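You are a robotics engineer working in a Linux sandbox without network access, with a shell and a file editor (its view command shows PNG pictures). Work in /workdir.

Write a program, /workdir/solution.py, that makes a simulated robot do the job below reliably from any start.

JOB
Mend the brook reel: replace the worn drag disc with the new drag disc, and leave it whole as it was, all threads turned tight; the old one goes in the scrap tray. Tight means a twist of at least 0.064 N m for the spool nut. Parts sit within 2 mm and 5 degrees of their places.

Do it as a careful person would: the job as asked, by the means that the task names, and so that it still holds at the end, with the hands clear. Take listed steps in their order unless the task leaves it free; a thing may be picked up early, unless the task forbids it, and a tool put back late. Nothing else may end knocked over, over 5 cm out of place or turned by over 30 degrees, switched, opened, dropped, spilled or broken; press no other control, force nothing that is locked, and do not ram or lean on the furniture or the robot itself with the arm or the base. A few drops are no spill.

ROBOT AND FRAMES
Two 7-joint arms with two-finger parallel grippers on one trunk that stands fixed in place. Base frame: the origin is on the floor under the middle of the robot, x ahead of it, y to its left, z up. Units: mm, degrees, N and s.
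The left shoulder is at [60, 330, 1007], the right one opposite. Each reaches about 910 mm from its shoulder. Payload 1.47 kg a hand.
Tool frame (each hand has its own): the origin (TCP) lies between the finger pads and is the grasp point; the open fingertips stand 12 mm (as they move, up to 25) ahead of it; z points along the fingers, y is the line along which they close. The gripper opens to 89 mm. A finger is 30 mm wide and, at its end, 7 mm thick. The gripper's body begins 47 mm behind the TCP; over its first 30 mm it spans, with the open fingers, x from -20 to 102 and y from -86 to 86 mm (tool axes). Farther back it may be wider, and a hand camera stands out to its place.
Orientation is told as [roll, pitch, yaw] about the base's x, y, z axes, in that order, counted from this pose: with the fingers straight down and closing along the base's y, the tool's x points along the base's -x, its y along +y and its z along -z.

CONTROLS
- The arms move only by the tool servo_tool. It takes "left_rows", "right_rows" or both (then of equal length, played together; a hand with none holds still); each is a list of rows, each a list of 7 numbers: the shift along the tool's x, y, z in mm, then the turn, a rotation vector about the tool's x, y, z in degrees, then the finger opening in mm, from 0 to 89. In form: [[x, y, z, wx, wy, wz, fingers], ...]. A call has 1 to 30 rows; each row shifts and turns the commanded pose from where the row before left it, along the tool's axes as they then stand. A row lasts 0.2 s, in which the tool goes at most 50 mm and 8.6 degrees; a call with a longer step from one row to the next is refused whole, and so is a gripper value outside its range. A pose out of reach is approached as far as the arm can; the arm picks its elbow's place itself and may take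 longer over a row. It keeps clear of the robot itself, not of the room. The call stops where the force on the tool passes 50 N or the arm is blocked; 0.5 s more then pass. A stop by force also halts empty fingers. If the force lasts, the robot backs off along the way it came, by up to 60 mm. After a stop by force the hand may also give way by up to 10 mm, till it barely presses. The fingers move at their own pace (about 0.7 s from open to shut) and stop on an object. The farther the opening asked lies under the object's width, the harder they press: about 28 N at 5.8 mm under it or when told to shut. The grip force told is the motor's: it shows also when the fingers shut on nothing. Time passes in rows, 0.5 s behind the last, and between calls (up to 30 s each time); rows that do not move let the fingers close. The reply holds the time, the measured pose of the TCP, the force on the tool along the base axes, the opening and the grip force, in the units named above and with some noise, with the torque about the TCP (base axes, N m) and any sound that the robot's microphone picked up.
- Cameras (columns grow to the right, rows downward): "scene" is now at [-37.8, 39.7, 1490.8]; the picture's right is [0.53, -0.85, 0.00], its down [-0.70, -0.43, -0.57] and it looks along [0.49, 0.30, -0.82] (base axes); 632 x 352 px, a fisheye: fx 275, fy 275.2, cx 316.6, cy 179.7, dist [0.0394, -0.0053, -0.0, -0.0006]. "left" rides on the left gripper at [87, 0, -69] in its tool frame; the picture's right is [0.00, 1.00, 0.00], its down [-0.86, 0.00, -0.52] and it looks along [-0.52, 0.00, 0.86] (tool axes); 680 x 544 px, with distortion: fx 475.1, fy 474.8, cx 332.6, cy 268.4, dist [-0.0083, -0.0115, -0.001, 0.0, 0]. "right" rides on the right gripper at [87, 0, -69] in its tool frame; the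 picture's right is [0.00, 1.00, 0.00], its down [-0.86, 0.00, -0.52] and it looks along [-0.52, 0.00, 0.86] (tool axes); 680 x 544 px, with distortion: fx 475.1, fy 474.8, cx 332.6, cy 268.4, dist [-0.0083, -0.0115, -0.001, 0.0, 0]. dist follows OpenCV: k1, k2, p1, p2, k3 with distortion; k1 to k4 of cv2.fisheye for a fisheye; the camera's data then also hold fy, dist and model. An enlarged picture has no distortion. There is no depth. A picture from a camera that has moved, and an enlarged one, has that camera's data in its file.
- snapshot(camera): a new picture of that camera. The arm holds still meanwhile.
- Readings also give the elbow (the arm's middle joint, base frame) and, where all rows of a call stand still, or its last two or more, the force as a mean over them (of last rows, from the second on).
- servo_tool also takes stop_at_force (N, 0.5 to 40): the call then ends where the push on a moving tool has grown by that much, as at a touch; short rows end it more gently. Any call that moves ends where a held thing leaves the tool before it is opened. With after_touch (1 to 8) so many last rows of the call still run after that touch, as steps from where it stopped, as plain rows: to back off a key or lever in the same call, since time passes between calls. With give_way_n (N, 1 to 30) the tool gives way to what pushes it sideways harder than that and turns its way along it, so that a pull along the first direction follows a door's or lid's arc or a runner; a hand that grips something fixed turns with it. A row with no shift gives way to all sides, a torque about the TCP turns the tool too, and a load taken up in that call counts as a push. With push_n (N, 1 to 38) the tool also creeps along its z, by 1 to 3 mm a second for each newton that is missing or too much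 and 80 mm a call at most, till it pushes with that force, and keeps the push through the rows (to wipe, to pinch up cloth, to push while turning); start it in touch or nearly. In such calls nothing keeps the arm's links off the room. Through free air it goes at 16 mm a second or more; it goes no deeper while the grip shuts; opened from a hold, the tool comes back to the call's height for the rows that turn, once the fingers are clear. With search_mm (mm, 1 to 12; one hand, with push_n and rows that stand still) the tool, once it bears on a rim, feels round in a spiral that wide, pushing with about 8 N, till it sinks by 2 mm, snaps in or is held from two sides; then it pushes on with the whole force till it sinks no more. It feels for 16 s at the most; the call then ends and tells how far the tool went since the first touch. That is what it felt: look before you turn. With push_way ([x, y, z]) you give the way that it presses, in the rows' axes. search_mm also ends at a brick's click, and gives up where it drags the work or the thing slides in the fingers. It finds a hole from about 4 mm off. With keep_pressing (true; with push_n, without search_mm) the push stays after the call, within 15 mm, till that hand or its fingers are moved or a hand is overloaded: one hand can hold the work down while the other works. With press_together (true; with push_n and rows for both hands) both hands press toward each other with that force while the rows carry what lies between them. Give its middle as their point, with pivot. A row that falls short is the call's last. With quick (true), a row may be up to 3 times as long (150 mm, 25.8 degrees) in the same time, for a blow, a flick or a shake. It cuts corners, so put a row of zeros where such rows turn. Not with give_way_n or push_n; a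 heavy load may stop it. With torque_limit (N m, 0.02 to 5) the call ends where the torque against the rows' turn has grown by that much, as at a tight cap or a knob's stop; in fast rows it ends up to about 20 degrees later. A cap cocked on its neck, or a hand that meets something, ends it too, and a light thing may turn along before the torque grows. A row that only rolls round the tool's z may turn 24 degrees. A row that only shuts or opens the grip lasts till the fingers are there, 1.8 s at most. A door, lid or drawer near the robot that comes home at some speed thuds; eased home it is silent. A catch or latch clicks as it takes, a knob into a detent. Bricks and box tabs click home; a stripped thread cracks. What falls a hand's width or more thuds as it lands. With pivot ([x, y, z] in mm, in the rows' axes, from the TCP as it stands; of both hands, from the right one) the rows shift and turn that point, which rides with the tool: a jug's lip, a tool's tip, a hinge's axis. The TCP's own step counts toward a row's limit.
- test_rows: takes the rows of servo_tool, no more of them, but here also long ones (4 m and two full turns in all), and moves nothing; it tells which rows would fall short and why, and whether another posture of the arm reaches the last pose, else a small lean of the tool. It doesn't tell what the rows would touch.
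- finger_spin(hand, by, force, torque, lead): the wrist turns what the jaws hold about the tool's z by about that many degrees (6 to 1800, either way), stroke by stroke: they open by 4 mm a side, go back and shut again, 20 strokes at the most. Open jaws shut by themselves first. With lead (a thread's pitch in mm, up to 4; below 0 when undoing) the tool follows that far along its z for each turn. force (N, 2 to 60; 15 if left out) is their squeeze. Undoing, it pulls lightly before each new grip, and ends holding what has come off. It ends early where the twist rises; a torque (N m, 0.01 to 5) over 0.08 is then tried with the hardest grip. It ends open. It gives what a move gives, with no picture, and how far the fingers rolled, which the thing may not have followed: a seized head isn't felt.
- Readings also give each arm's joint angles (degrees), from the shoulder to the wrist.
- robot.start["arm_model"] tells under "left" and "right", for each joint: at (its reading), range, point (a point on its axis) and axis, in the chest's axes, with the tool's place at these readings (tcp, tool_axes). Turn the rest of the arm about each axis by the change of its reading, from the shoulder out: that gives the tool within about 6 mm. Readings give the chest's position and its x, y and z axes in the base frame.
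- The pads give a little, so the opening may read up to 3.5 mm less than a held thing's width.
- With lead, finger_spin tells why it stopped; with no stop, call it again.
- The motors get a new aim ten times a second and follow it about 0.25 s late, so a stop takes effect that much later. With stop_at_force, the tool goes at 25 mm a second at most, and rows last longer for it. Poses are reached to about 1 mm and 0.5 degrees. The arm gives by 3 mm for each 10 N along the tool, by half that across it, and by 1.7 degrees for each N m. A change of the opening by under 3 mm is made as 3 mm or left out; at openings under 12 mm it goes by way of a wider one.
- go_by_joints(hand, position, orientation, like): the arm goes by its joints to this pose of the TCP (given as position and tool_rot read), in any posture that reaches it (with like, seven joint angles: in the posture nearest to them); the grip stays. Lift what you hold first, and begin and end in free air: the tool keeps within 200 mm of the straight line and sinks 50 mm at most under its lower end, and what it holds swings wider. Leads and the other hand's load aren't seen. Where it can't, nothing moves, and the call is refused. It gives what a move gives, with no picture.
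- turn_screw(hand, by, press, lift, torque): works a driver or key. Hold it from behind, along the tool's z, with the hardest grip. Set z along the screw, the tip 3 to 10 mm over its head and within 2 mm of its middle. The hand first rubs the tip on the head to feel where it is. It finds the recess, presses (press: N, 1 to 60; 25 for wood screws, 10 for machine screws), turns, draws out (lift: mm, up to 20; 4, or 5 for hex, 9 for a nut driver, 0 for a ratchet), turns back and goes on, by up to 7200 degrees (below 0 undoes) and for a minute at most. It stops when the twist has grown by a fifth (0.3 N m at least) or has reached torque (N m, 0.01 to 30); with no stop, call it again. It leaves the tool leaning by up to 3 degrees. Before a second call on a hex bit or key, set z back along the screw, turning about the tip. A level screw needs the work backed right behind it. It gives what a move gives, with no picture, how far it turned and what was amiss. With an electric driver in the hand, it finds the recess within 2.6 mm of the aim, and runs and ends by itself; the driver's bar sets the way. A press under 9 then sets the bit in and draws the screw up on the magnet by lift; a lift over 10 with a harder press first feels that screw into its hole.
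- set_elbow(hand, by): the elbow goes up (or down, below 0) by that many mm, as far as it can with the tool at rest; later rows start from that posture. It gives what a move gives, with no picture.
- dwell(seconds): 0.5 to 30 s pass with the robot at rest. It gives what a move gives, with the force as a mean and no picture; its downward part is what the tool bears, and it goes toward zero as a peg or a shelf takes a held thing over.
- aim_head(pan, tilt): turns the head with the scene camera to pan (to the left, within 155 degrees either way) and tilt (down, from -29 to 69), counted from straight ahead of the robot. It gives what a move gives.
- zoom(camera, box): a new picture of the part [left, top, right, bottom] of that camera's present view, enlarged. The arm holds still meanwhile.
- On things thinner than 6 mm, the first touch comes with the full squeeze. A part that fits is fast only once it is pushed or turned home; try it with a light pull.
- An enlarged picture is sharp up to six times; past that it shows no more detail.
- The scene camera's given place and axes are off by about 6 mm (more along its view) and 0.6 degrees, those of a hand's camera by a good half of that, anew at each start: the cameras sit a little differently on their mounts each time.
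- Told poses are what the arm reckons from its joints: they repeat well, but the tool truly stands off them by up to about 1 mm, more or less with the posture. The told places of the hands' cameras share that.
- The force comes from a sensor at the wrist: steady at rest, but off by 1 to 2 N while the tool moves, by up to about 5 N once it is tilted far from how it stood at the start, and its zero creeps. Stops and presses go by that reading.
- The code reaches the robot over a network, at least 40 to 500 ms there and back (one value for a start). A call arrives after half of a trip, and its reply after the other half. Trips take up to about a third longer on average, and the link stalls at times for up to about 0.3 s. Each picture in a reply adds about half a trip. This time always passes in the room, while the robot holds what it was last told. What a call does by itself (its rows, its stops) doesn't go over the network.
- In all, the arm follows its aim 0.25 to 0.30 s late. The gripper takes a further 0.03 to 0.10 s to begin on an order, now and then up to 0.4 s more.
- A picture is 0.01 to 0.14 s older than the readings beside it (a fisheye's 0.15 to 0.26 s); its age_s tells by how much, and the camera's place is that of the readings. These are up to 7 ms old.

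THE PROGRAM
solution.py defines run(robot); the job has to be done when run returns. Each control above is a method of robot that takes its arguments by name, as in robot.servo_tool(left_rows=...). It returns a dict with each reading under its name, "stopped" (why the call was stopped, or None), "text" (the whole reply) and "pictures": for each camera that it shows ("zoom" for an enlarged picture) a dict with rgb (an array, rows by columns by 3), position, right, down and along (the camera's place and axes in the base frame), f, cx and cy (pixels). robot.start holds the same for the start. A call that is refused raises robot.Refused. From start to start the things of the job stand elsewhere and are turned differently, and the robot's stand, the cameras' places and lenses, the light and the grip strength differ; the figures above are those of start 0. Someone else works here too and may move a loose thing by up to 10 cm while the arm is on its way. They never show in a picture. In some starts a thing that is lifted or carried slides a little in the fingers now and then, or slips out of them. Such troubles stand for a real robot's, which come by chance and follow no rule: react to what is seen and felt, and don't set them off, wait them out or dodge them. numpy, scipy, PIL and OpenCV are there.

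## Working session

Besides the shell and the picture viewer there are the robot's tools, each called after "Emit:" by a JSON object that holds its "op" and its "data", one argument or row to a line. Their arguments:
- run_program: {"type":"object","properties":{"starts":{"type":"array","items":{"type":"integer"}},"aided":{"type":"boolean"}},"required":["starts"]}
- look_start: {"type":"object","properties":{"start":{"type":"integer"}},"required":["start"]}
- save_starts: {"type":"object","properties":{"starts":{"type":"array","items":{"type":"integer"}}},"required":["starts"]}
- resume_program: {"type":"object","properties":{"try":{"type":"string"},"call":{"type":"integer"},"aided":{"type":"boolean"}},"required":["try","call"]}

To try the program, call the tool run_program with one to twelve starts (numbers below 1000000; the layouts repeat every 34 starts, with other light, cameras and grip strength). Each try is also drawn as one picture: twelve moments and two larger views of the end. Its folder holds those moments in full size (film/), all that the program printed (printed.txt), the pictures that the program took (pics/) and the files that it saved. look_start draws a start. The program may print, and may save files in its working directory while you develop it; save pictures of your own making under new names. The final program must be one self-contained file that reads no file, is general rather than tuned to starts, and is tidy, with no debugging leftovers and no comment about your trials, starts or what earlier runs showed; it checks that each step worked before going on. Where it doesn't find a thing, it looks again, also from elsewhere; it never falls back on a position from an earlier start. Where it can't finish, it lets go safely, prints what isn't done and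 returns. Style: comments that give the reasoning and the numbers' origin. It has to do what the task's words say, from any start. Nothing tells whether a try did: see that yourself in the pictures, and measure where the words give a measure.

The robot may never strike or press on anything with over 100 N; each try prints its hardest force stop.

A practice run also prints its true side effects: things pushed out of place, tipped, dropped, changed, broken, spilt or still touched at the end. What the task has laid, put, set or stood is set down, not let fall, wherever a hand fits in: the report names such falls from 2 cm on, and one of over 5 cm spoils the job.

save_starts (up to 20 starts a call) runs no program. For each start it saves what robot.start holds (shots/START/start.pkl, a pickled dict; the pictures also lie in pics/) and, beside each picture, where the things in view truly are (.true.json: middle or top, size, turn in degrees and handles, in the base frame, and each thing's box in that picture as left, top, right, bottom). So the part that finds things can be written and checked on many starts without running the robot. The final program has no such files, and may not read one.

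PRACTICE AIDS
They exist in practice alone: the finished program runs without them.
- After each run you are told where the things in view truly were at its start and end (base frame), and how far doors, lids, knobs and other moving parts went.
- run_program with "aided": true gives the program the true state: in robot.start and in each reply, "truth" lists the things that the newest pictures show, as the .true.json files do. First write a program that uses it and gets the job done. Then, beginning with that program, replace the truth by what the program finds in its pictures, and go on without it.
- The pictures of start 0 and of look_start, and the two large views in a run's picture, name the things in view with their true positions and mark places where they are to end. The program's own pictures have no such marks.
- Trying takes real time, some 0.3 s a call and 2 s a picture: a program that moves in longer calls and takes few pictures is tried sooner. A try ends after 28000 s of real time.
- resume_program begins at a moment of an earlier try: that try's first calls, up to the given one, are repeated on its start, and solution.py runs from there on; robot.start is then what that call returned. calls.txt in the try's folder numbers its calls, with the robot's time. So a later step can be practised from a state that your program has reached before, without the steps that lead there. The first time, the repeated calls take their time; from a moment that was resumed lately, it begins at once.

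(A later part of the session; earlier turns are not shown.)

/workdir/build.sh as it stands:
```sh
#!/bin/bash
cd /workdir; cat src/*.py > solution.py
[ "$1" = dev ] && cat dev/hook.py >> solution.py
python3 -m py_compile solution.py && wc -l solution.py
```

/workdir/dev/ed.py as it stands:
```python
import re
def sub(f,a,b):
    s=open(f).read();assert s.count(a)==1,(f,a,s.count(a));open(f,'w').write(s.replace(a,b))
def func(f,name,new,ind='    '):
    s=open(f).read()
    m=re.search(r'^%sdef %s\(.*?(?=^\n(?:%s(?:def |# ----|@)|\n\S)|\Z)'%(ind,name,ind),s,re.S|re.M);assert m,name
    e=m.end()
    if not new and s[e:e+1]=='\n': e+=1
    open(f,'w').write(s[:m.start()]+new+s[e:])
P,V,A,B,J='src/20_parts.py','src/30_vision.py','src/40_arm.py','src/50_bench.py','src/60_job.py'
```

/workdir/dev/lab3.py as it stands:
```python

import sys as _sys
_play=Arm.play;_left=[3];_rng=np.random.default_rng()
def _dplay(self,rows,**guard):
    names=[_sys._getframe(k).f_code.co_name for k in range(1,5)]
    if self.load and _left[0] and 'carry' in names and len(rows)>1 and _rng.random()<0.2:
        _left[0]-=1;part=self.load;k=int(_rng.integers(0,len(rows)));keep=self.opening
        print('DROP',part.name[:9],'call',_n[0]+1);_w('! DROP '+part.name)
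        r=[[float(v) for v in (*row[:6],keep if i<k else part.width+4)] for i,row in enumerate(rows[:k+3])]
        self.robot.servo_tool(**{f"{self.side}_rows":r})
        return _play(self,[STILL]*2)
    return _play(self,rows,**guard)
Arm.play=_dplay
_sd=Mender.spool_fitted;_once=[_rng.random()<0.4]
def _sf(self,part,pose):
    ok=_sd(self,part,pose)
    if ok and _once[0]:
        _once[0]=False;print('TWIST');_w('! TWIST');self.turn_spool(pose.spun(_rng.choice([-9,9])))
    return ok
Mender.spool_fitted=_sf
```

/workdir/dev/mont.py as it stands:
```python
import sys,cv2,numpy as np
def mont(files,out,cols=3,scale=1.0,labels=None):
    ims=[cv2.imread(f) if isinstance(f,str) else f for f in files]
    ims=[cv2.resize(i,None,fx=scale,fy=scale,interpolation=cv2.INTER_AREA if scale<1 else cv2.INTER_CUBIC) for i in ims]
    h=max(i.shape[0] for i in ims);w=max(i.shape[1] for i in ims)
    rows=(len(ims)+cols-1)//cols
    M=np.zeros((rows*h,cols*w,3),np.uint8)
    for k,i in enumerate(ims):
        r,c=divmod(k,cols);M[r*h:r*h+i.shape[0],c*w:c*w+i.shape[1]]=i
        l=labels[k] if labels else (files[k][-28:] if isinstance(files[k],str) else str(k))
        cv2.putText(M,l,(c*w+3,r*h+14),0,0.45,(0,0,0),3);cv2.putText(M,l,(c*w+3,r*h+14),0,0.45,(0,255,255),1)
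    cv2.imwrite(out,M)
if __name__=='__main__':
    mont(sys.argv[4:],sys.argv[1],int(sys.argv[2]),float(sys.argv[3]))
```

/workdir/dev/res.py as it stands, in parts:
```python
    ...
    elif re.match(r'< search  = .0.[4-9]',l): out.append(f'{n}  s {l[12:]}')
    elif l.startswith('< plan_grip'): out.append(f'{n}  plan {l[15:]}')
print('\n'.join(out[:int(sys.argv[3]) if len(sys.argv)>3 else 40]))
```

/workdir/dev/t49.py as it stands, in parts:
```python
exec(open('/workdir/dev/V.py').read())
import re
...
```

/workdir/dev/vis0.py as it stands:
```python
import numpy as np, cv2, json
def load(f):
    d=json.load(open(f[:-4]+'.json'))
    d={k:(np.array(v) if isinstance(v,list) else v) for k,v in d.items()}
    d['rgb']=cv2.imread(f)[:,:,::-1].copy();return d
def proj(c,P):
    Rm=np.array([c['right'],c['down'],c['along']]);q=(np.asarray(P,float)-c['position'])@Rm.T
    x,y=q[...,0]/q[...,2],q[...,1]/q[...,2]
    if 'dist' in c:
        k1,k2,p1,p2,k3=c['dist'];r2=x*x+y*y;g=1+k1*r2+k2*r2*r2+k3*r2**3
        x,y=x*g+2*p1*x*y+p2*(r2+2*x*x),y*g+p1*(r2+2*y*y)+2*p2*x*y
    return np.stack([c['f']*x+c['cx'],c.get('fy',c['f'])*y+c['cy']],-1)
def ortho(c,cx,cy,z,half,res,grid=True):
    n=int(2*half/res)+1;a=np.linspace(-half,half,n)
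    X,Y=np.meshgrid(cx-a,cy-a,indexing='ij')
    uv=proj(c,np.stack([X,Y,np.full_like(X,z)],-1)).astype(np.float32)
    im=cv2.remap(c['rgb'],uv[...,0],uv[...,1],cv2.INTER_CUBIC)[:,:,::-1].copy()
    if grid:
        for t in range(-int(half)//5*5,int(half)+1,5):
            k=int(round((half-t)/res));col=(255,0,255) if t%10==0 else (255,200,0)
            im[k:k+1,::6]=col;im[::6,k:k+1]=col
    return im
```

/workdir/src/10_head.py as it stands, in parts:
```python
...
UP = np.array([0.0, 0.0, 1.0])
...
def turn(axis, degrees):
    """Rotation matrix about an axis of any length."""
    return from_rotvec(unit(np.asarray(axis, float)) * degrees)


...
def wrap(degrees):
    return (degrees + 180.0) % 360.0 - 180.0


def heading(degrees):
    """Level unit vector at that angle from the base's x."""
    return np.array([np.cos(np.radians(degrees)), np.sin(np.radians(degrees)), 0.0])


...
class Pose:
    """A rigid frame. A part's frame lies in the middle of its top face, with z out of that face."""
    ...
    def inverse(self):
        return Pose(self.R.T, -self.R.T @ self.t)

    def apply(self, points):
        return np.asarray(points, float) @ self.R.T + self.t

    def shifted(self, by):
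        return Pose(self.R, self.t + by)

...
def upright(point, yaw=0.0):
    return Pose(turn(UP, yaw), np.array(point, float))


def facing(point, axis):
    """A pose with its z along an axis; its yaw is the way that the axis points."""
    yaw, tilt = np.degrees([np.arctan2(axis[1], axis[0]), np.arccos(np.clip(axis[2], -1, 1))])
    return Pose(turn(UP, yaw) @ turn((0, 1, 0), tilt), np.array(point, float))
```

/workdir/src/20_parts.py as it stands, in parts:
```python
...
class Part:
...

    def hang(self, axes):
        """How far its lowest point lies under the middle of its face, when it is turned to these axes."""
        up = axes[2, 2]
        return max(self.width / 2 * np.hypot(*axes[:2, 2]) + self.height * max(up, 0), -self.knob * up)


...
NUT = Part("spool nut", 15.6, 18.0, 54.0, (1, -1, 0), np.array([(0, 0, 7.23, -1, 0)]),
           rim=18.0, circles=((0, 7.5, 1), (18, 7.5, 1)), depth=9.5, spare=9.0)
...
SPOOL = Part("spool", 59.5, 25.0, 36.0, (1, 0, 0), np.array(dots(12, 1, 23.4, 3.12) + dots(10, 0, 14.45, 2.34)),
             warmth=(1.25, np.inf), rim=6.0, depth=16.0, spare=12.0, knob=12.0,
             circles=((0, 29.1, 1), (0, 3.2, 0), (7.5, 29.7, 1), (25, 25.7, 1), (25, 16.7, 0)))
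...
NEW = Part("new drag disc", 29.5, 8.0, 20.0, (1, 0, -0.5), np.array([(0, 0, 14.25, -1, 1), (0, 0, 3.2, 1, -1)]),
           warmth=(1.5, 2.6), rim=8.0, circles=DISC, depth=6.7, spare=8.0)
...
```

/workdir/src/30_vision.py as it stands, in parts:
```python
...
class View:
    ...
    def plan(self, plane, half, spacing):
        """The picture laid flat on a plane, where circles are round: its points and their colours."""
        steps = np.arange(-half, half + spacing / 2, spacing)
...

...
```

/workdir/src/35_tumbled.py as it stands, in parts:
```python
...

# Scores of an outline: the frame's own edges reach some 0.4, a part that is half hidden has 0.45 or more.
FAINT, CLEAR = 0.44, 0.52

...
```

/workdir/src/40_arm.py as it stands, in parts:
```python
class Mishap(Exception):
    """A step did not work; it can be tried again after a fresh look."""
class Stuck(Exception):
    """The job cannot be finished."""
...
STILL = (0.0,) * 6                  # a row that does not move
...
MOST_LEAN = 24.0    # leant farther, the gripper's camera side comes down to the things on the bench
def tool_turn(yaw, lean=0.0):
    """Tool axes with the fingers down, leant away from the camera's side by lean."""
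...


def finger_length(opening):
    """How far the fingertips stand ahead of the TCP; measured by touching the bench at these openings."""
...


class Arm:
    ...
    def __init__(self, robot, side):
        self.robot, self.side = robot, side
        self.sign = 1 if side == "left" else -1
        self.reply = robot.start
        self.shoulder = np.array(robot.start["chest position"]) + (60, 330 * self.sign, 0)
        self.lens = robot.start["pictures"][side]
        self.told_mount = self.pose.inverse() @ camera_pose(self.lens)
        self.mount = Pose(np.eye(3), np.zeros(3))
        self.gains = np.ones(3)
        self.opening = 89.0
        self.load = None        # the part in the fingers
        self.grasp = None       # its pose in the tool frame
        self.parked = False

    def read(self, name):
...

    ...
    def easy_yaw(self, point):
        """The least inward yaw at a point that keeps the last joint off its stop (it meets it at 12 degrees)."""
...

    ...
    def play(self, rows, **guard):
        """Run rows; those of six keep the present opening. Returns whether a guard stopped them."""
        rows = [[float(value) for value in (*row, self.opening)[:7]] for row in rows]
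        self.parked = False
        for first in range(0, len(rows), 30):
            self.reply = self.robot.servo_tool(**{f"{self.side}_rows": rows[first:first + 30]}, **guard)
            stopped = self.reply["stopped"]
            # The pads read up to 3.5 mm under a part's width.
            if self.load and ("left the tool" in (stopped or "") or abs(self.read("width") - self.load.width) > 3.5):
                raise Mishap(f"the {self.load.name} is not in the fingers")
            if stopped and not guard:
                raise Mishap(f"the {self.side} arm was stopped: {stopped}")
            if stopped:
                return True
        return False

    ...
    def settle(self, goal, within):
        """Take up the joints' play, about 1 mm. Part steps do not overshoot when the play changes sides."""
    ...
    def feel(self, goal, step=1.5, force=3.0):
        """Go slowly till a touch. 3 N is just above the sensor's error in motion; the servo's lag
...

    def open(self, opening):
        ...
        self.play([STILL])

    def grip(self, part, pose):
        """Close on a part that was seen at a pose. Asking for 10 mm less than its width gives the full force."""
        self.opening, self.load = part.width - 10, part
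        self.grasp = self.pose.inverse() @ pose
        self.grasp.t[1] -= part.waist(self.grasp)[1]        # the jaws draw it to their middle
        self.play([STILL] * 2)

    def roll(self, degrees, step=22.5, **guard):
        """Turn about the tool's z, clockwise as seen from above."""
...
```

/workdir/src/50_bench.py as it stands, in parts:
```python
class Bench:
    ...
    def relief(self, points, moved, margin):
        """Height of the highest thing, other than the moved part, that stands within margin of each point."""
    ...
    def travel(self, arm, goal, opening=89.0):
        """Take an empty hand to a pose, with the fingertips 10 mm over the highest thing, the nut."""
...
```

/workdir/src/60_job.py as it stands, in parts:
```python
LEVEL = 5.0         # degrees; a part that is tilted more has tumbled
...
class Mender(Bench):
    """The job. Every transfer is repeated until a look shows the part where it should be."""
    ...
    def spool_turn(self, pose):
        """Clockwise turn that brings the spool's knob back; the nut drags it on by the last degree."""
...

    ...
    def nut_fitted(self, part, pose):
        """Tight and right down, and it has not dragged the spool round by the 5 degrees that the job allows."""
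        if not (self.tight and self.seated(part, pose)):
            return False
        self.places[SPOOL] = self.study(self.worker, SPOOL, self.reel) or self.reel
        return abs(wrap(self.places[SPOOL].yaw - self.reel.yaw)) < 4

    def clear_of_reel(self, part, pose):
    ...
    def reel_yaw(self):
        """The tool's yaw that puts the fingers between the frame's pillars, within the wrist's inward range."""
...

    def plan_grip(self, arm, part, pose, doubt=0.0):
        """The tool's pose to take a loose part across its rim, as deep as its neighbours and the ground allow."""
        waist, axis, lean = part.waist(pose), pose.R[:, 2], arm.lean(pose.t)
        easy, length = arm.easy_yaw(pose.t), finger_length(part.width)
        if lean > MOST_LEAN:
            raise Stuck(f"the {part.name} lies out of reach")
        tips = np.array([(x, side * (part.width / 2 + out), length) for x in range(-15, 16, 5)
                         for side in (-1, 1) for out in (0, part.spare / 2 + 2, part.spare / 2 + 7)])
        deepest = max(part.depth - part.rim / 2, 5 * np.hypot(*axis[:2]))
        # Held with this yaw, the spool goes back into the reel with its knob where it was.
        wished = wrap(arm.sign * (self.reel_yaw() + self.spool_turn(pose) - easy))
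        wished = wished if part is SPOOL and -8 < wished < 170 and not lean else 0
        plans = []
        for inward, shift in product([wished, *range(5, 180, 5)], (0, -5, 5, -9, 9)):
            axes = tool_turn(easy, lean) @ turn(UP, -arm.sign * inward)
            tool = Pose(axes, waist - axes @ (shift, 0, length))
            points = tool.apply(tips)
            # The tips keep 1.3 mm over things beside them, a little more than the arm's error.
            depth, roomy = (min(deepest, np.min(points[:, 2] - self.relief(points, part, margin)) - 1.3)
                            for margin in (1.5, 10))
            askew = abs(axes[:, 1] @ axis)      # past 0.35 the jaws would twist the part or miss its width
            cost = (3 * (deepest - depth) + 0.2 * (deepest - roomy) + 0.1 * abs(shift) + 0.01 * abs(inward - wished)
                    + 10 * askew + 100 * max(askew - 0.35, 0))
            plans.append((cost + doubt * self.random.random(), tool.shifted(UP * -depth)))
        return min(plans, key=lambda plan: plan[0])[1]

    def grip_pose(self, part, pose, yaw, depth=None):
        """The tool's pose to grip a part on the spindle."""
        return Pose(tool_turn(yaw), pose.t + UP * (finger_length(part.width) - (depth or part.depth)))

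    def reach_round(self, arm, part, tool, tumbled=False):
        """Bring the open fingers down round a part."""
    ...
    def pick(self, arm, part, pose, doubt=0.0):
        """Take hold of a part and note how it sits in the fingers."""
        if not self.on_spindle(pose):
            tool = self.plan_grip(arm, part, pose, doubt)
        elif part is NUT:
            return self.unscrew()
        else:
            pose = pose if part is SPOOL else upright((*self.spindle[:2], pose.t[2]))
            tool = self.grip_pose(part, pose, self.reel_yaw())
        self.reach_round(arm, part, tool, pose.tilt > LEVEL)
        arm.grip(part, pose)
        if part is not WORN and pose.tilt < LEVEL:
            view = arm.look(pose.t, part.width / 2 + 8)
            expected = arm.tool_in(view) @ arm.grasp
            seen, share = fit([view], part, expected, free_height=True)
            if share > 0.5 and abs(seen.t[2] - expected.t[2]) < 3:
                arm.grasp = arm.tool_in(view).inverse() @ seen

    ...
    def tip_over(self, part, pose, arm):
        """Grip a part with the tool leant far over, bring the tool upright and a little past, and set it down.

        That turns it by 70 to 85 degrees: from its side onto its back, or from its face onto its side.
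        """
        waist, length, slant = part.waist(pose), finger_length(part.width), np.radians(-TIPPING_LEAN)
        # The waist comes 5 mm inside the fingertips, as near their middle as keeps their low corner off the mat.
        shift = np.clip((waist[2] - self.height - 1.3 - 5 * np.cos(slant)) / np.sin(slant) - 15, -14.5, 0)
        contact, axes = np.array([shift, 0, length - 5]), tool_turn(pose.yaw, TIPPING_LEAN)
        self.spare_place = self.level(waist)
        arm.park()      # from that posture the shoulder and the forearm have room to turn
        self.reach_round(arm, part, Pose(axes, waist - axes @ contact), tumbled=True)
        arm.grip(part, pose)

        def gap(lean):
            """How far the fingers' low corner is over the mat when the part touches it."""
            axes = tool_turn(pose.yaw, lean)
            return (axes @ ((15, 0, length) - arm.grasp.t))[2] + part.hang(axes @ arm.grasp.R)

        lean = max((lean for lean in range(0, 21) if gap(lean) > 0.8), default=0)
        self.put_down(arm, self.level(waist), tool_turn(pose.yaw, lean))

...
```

```bash
cd /workdir; grep -n "^! " runs/024_start67/log.txt | cut -c1-150 | head -30;  grep -n "^> pick .* spool" runs/024_start67/log.txt | cut -c1-150; n=$(grep -n "^> pick .* spool" runs/024_start67/log.txt | sed -n 2p | cut -d: -f1); sed -n "$((n)),$((n+22))p" runs/024_start67/log.txt | cut -c1-230
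```

```text
396:! DROP spool
400:! carry Mishap('the spool is not in the fingers')
401:! put_down Mishap('the spool is not in the fingers')
402:! to_mat Mishap('the spool is not in the fingers')
403:! to_side Mishap('the spool is not in the fingers')
527:! carry Mishap('the spool is not in the fingers')
528:! put_down Mishap('the spool is not in the fingers')
529:! to_mat Mishap('the spool is not in the fingers')
530:! to_side Mishap('the spool is not in the fingers')
1077:! locate Stuck('the spool was not found')
1078:! bring Stuck('the spool was not found')
383:> pick right spool P(709.0 -157.2 766.2 y-128.1 t0.0) 0.00
511:> pick right spool P(709.8 -157.6 766.2 y-127.2 t0.0) 2.00
589:> pick right spool P(706.4 -282.7 738.3 y120.9 t166.3) 4.00
> pick right spool P(709.8 -157.6 766.2 y-127.2 t0.0) 2.00
> reach_round right spool P(709.8 -157.6 771.5 y-0.2 t180.0) False
    #147 servo t224.6 r n4 [-69.2  18.4 120.8   0.    0.1   0.9] [711.0, -157.0, 820.2] [0.0, 0.3, -0.2] F[0.3, 0.0, -0.5] T0.0 w71.6/0.1 J7 -168 
    #148 servo t225.6 r n2 [ 1.  -0.6 26.7 -0.  -0.3  0. ] [709.0, -157.0, 792.8] [0.0, -0.2, -0.2] F[0.4, 0.0, 0.0] T0.0 w71.6/0.0 J7 -168 
    #149 servo t228.9 r n9 [-0.8 -0.5 21.3  0.   0.2  0. ] [710.4, -158.8, 770.6] [0.0, -0.2, -0.2] F[0.1, -0.3, -0.2] T0.0 w71.6/0.0 J7 -168 
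    #150 servo t229.9 r n1 [ 0.4  0.8 -0.6  0.   0.2  0. ] [709.5, -158.2, 770.9] [0.0, 0.3, -0.3] F[0.0, 0.1, -0.5] T0.0 w71.6/0.0 J7 -168 
    #151 servo t231.1 r n2 [0. 0. 0. 0. 0. 0.] [709.5, -156.7, 771.5] [0.2, 0.3, -0.2] F[-0.1, 2.4, 0.2] T0.0 w59.5/25.5 J7 -168 
      TRUE reel spool 710 -156 759 -126 0; reel frame 717 -156 754 -89 0
    #152 zoom real 512
< fit spool P(710.0 -156.8 766.5 y-127.1 t0.0) = [P(710.1 -157.8 766.0 y-126.4 t0.0) 0.94]
> put_down right [ 709.8 -258.2  730.2] A
> carry right [ 709.8 -258.2  755.3] A
    #153 servo t232.7 r n4 [  0.2   0.1 -36.1   0.    0.    0. ] [710.3, -158.5, 807.6] [0.0, 0.3, -0.2] F[0.3, -0.1, -0.7] T-0.01 w59.5/25.0 J7 -168 
      TRUE reel spool 711 -158 795 -126 1; reel frame 716 -154 758 -89 8
    #154 servo t234.3 r n4 [ -5.1 -98.4  -0.1  -0.2  -0.    8.6] [708.8, -255.7, 806.8] [0.4, 0.2, -9.1] F[0.2, 0.3, -0.8] T-0.01 w49.6/0.1 J7 -169 ['stopped in row 4 (right hand): the held thing left the tool; the commanded pose 
      TRUE reel spool 708 -283 743 121 166; reel frame 718 -155 754 -91 0
! carry Mishap('the spool is not in the fingers')
! put_down Mishap('the spool is not in the fingers')
! to_mat Mishap('the spool is not in the fingers')
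! to_side Mishap('the spool is not in the fingers')
    #155 servo t235.3 r n1 [0. 0. 0. 0. 0. 0.] [708.9, -255.3, 806.8] [0.3, 0.2, -9.1] F[0.0, -0.2, -0.5] T0.0 w71.6/0.0 J7 -169 
    #156 servo t236.3 r n2 [  0.    0.1 -12.4   0.    0.    0. ] [708.8, -256.0, 819.2] [0.4, 0.2, -9.1] F[0.3, -0.2, -0.4] T-0.01 w71.6/0.0 J7 -169 
> locate spool choose_arm
```

```bash
cd /workdir; cp -r src src_024; python3 - <<'E'
exec(open('dev/ed.py').read())
T='src/35_tumbled.py'
sub(T,'''# Scores of an outline: the frame's own edges reach some 0.4, a part that is half hidden has 0.45 or more.
FAINT, CLEAR = 0.44, 0.52''','''# Scores of an outline: the cradle's straight edges reach about 0.5, a part that is half hidden has a little more.
FAINT, CLEAR = 0.47, 0.55''')
sub(P,'''    def hang(self, axes):''','''    def span(self, axis, jaws):
        """Its size between jaws that close in a direction: across its rim, or from its face to its back."""
        return self.height if abs(axis @ jaws) > 0.7 and not self.knob else self.width

    def hang(self, axes):''')
sub(A,'''        self.grasp = None       # its pose in the tool frame
''','''        self.grasp = None       # its pose in the tool frame
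        self.span = 0.0         # its size between the jaws
''')
sub(A,"abs(self.read(\"width\") - self.load.width) > 3.5","abs(self.read(\"width\") - self.span) > 3.5")
func(A,'grip','''    def grip(self, part, pose):
        """Close on a part that was seen at a pose. Asking for 10 mm less than its size gives the full force."""
        self.load, self.span = part, part.span(pose.R[:, 2], self.pose.R[:, 1])
        self.opening = max(self.span - 10, 0.0)
        self.grasp = self.pose.inverse() @ pose
        self.grasp.t[1] -= part.waist(self.grasp)[1]        # the jaws draw it to their middle
        self.play([STILL] * 2)
''')
func(J,'plan_grip','''    def plan_grip(self, arm, part, pose, doubt=0.0):
        """The tool's pose to take a loose part, as deep as its neighbours and the ground allow."""
        waist, axis, lean, easy = part.waist(pose), pose.R[:, 2], arm.lean(pose.t), arm.easy_yaw(pose.t)
        if lean > MOST_LEAN:
            raise Stuck(f"the {part.name} lies out of reach")
        deepest = max(part.depth - part.rim / 2, 5 * np.hypot(*axis[:2]))
        # Held with this yaw, the spool goes back into the reel with its knob where it was.
        wished = wrap(arm.sign * (self.reel_yaw() + self.spool_turn(pose) - easy))
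        wished = wished if part is SPOOL and -8 < wished < 170 and not lean else 0
        plans = []
        for inward, shift in product([wished, *range(5, 180, 5)], (0, -5, 5, -9, 9)):
            axes = tool_turn(easy, lean) @ turn(UP, -arm.sign * inward)
            span, askew = part.span(axis, axes[:, 1]), abs(axes[:, 1] @ axis)
            length = finger_length(span)
            tool = Pose(axes, waist - axes @ (shift, 0, length))
            tips = tool.apply([(x, side * (span / 2 + out), length) for x in range(-15, 16, 5)
                               for side in (-1, 1) for out in (0, part.spare / 2 + 2, part.spare / 2 + 7)])
            # The tips keep 1.3 mm over things beside them, a little more than the arm's error.
            depth, roomy = (min(deepest, np.min(tips[:, 2] - self.relief(tips, part, margin)) - 1.3)
                            for margin in (1.5, 10))
            lack = deepest - depth
            if span != part.width:      # by its faces it is held well from 10 mm under its top; a second choice
                askew, lack = np.sqrt(1 - askew ** 2), max(10 - part.width / 2 - depth, 0) + 3
            # Askew by more than 0.35, the jaws would twist the part or miss its size.
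            cost = (3 * lack + 0.2 * (deepest - roomy) + 0.1 * abs(shift) + 0.01 * abs(inward - wished)
                    + 10 * askew + 100 * max(askew - 0.35, 0))
            plans.append((cost + doubt * self.random.random(), tool.shifted(UP * -depth)))
        return min(plans, key=lambda plan: plan[0])[1]
''')
func(J,'reach_round','''    def reach_round(self, arm, part, tool, axis=UP):
        """Bring the open fingers down round a part that lies with its axis in a direction."""
        above = tool.shifted(UP * (part.depth + 6 + part.width / 2 * (axis[2] < np.cos(np.radians(LEVEL)))))
        self.travel(arm, above, part.span(axis, tool.R[:, 1]) + part.spare)
        arm.settle(above, within=1.0)
        if arm.feel(tool, step=2.5) and arm.pose.t[2] > tool.t[2] + 1.5:
            raise Mishap(f"the fingers met something over the {part.name}")
        arm.settle(tool, within=0.8)
''')
sub(J,'''            pose = pose if part is SPOOL else upright((*self.spindle[:2], pose.t[2]))
            tool = self.grip_pose(part, pose, self.reel_yaw())
        self.reach_round(arm, part, tool, pose.tilt > LEVEL)''','''            # The jaws draw the reel to the middle of its play, where it does not bind and come up with the part.
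            tool = self.grip_pose(part, upright((*self.reel.t[:2], pose.t[2])), self.reel_yaw())
            pose = pose if part is SPOOL else upright((*self.spindle[:2], pose.t[2]))
        self.reach_round(arm, part, tool, pose.R[:, 2])''')
sub(J,"Pose(axes, waist - axes @ contact), tumbled=True)","Pose(axes, waist - axes @ contact), pose.R[:, 2])")
sub(J,"self.reel.yaw)) < 4\n","self.reel.yaw)) < 3.5\n")
E
cat > dev/t55.py <<'E'
exec(open('/workdir/dev/V.py').read())
class R: start=pickle.load(open('/workdir/shots/3/start.pkl','rb'))
m=Mender(R);m.worker=m.arms[1];m.reel=upright((710,-55,766),-130);m.spindle=np.array([710,-55,730.]);m.foot=1;m.tray=upright((620,150,734))
for part,c,ax in [(NEW,(692,-54,757),heading(-32)),(NEW,(692,-54,757),heading(58)),(NEW,(692,-54,757),heading(0)),(NEW,(710,-37,757),heading(90)),(NEW,(710,-37,757),heading(10)),(NEW,(600,-137,745),heading(10)),(NUT,(600,-137,738),heading(10)),(NUT,(692,-54,750),heading(10)),(NUT,(692,-54,750),heading(100)),(NEW,(600,-137,734),UP)]:
    p=facing(np.array(c)+ax*part.height/2,ax);t=m.plan_grip(m.worker,part,p);sp=part.span(ax,t.R[:,1])
    print(part.name,c,p.yaw,'span',sp,'tipz %.1f'%(t.t[2]-finger_length(sp)),t.t,t.yaw)
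E
python3 dev/t55.py
```

```text
new drag disc (692, -54, 757) -31.999999999999993 span 29.5 tipz 752.0 [685.71 -47.56 776.91] -45.69716942679368
new drag disc (692, -54, 757) 58.00000000000001 span 8.0 tipz 760.3 [687.68 -51.48 785.15] -30.23691626843858
new drag disc (692, -54, 757) -0.0 span 29.5 tipz 760.3 [692.   -54.   785.21] -0.5561398141490423
new drag disc (710, -37, 757) 89.99999999999999 span 29.5 tipz 761.5 [708.82 -37.22 786.4 ] -89.46913956768846
new drag disc (710, -37, 757) 9.999999999999998 span 8.0 tipz 752.0 [707.72 -32.33 776.81] -79.82897089304288
new drag disc (600, -137, 745) 9.999999999999998 span 29.5 tipz 740.0 [ 600.   -137.    764.91] 5.581913444759542
spool nut (600, -137, 738) 9.999999999999998 span 15.6 tipz 733.0 [ 600.   -137.    758.28] 5.500014469418329
spool nut (692, -54, 750) 9.999999999999998 span 15.6 tipz 760.3 [683.03 -54.69 785.58] 4.402750928053052
spool nut (692, -54, 750) 100.0 span 18.0 tipz 760.3 [683.04 -54.83 785.54] 5.300752979765804
new drag disc (600, -137, 734) -0.0 span 29.5 tipz 731.3 [ 600.   -137.    756.21] 5.648446697251352
```

```bash
cd /workdir; ./build.sh dev; cat dev/lab3.py >> solution.py; cat dev/sum.py
```

```text
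1535 solution.py
import sys,re,glob
for d in sorted(glob.glob(f'runs/{sys.argv[1]}_start*'),key=lambda s:int(s.split('start')[1])):
    L=open(d+'/log.txt').read().split('\n');n=0;T={};out=[];tw=None;last=None;hop=None;pend=None
    for i,l in enumerate(L):
        m=re.match(r'    #(\d+) ',l)
        if m:
            n=int(m[1]);t=re.search(r'\] T(-?[\d.]+) w([\d.]+)/([\d.]+)',l)
            if t:
                last=float(t[1]);g=t[3]
                if tw is not None: tw.append(last)
            if hop is not None and 'servo' in l: hop+=1
        if 'TRUE' in l:
            for s in l.strip()[5:].split('; '):
                k=re.match(r'(\D+?) (-?\d.*)',s);T[k[1].replace(' drag disc','').replace('reel ','').replace('spool nut','nut')]=k[2]
        if l.startswith('> thread_on'): hop=0
        if l.startswith(('> release','> screw_down','!')) and hop is not None: out.append(f'h{hop}');hop=None
        if l.startswith('> screw_down'): out.append('sp'+T.get('spool','0 0 0 0').split()[3]+'/'+T.get('frame','0 0 0 0').split()[3])
        if l.startswith('> tighten'): tw=[last]
        if l.startswith('< tighten'):
            out.append('tw%d:%s g%s'%(n,' '.join('%d'%round(100*(x-tw[0])) for x in tw[1:]),g));tw=None
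        if l.startswith('!') and not L[i-1].startswith('!'): out.append(f'[{n} {l[2:70]}]');pend=(n,len(out)-1)
        if pend and n>=pend[0]+3:
            k=[x for x in ('nut','new','worn','spool') if x in out[pend[1]]]
            if k: out[pend[1]]+='->'+T.get(k[0],'?')
            pend=None
    print(d.split('start')[1],' '.join(out),'END',T.get('spool'),'|',T.get('frame'))
```

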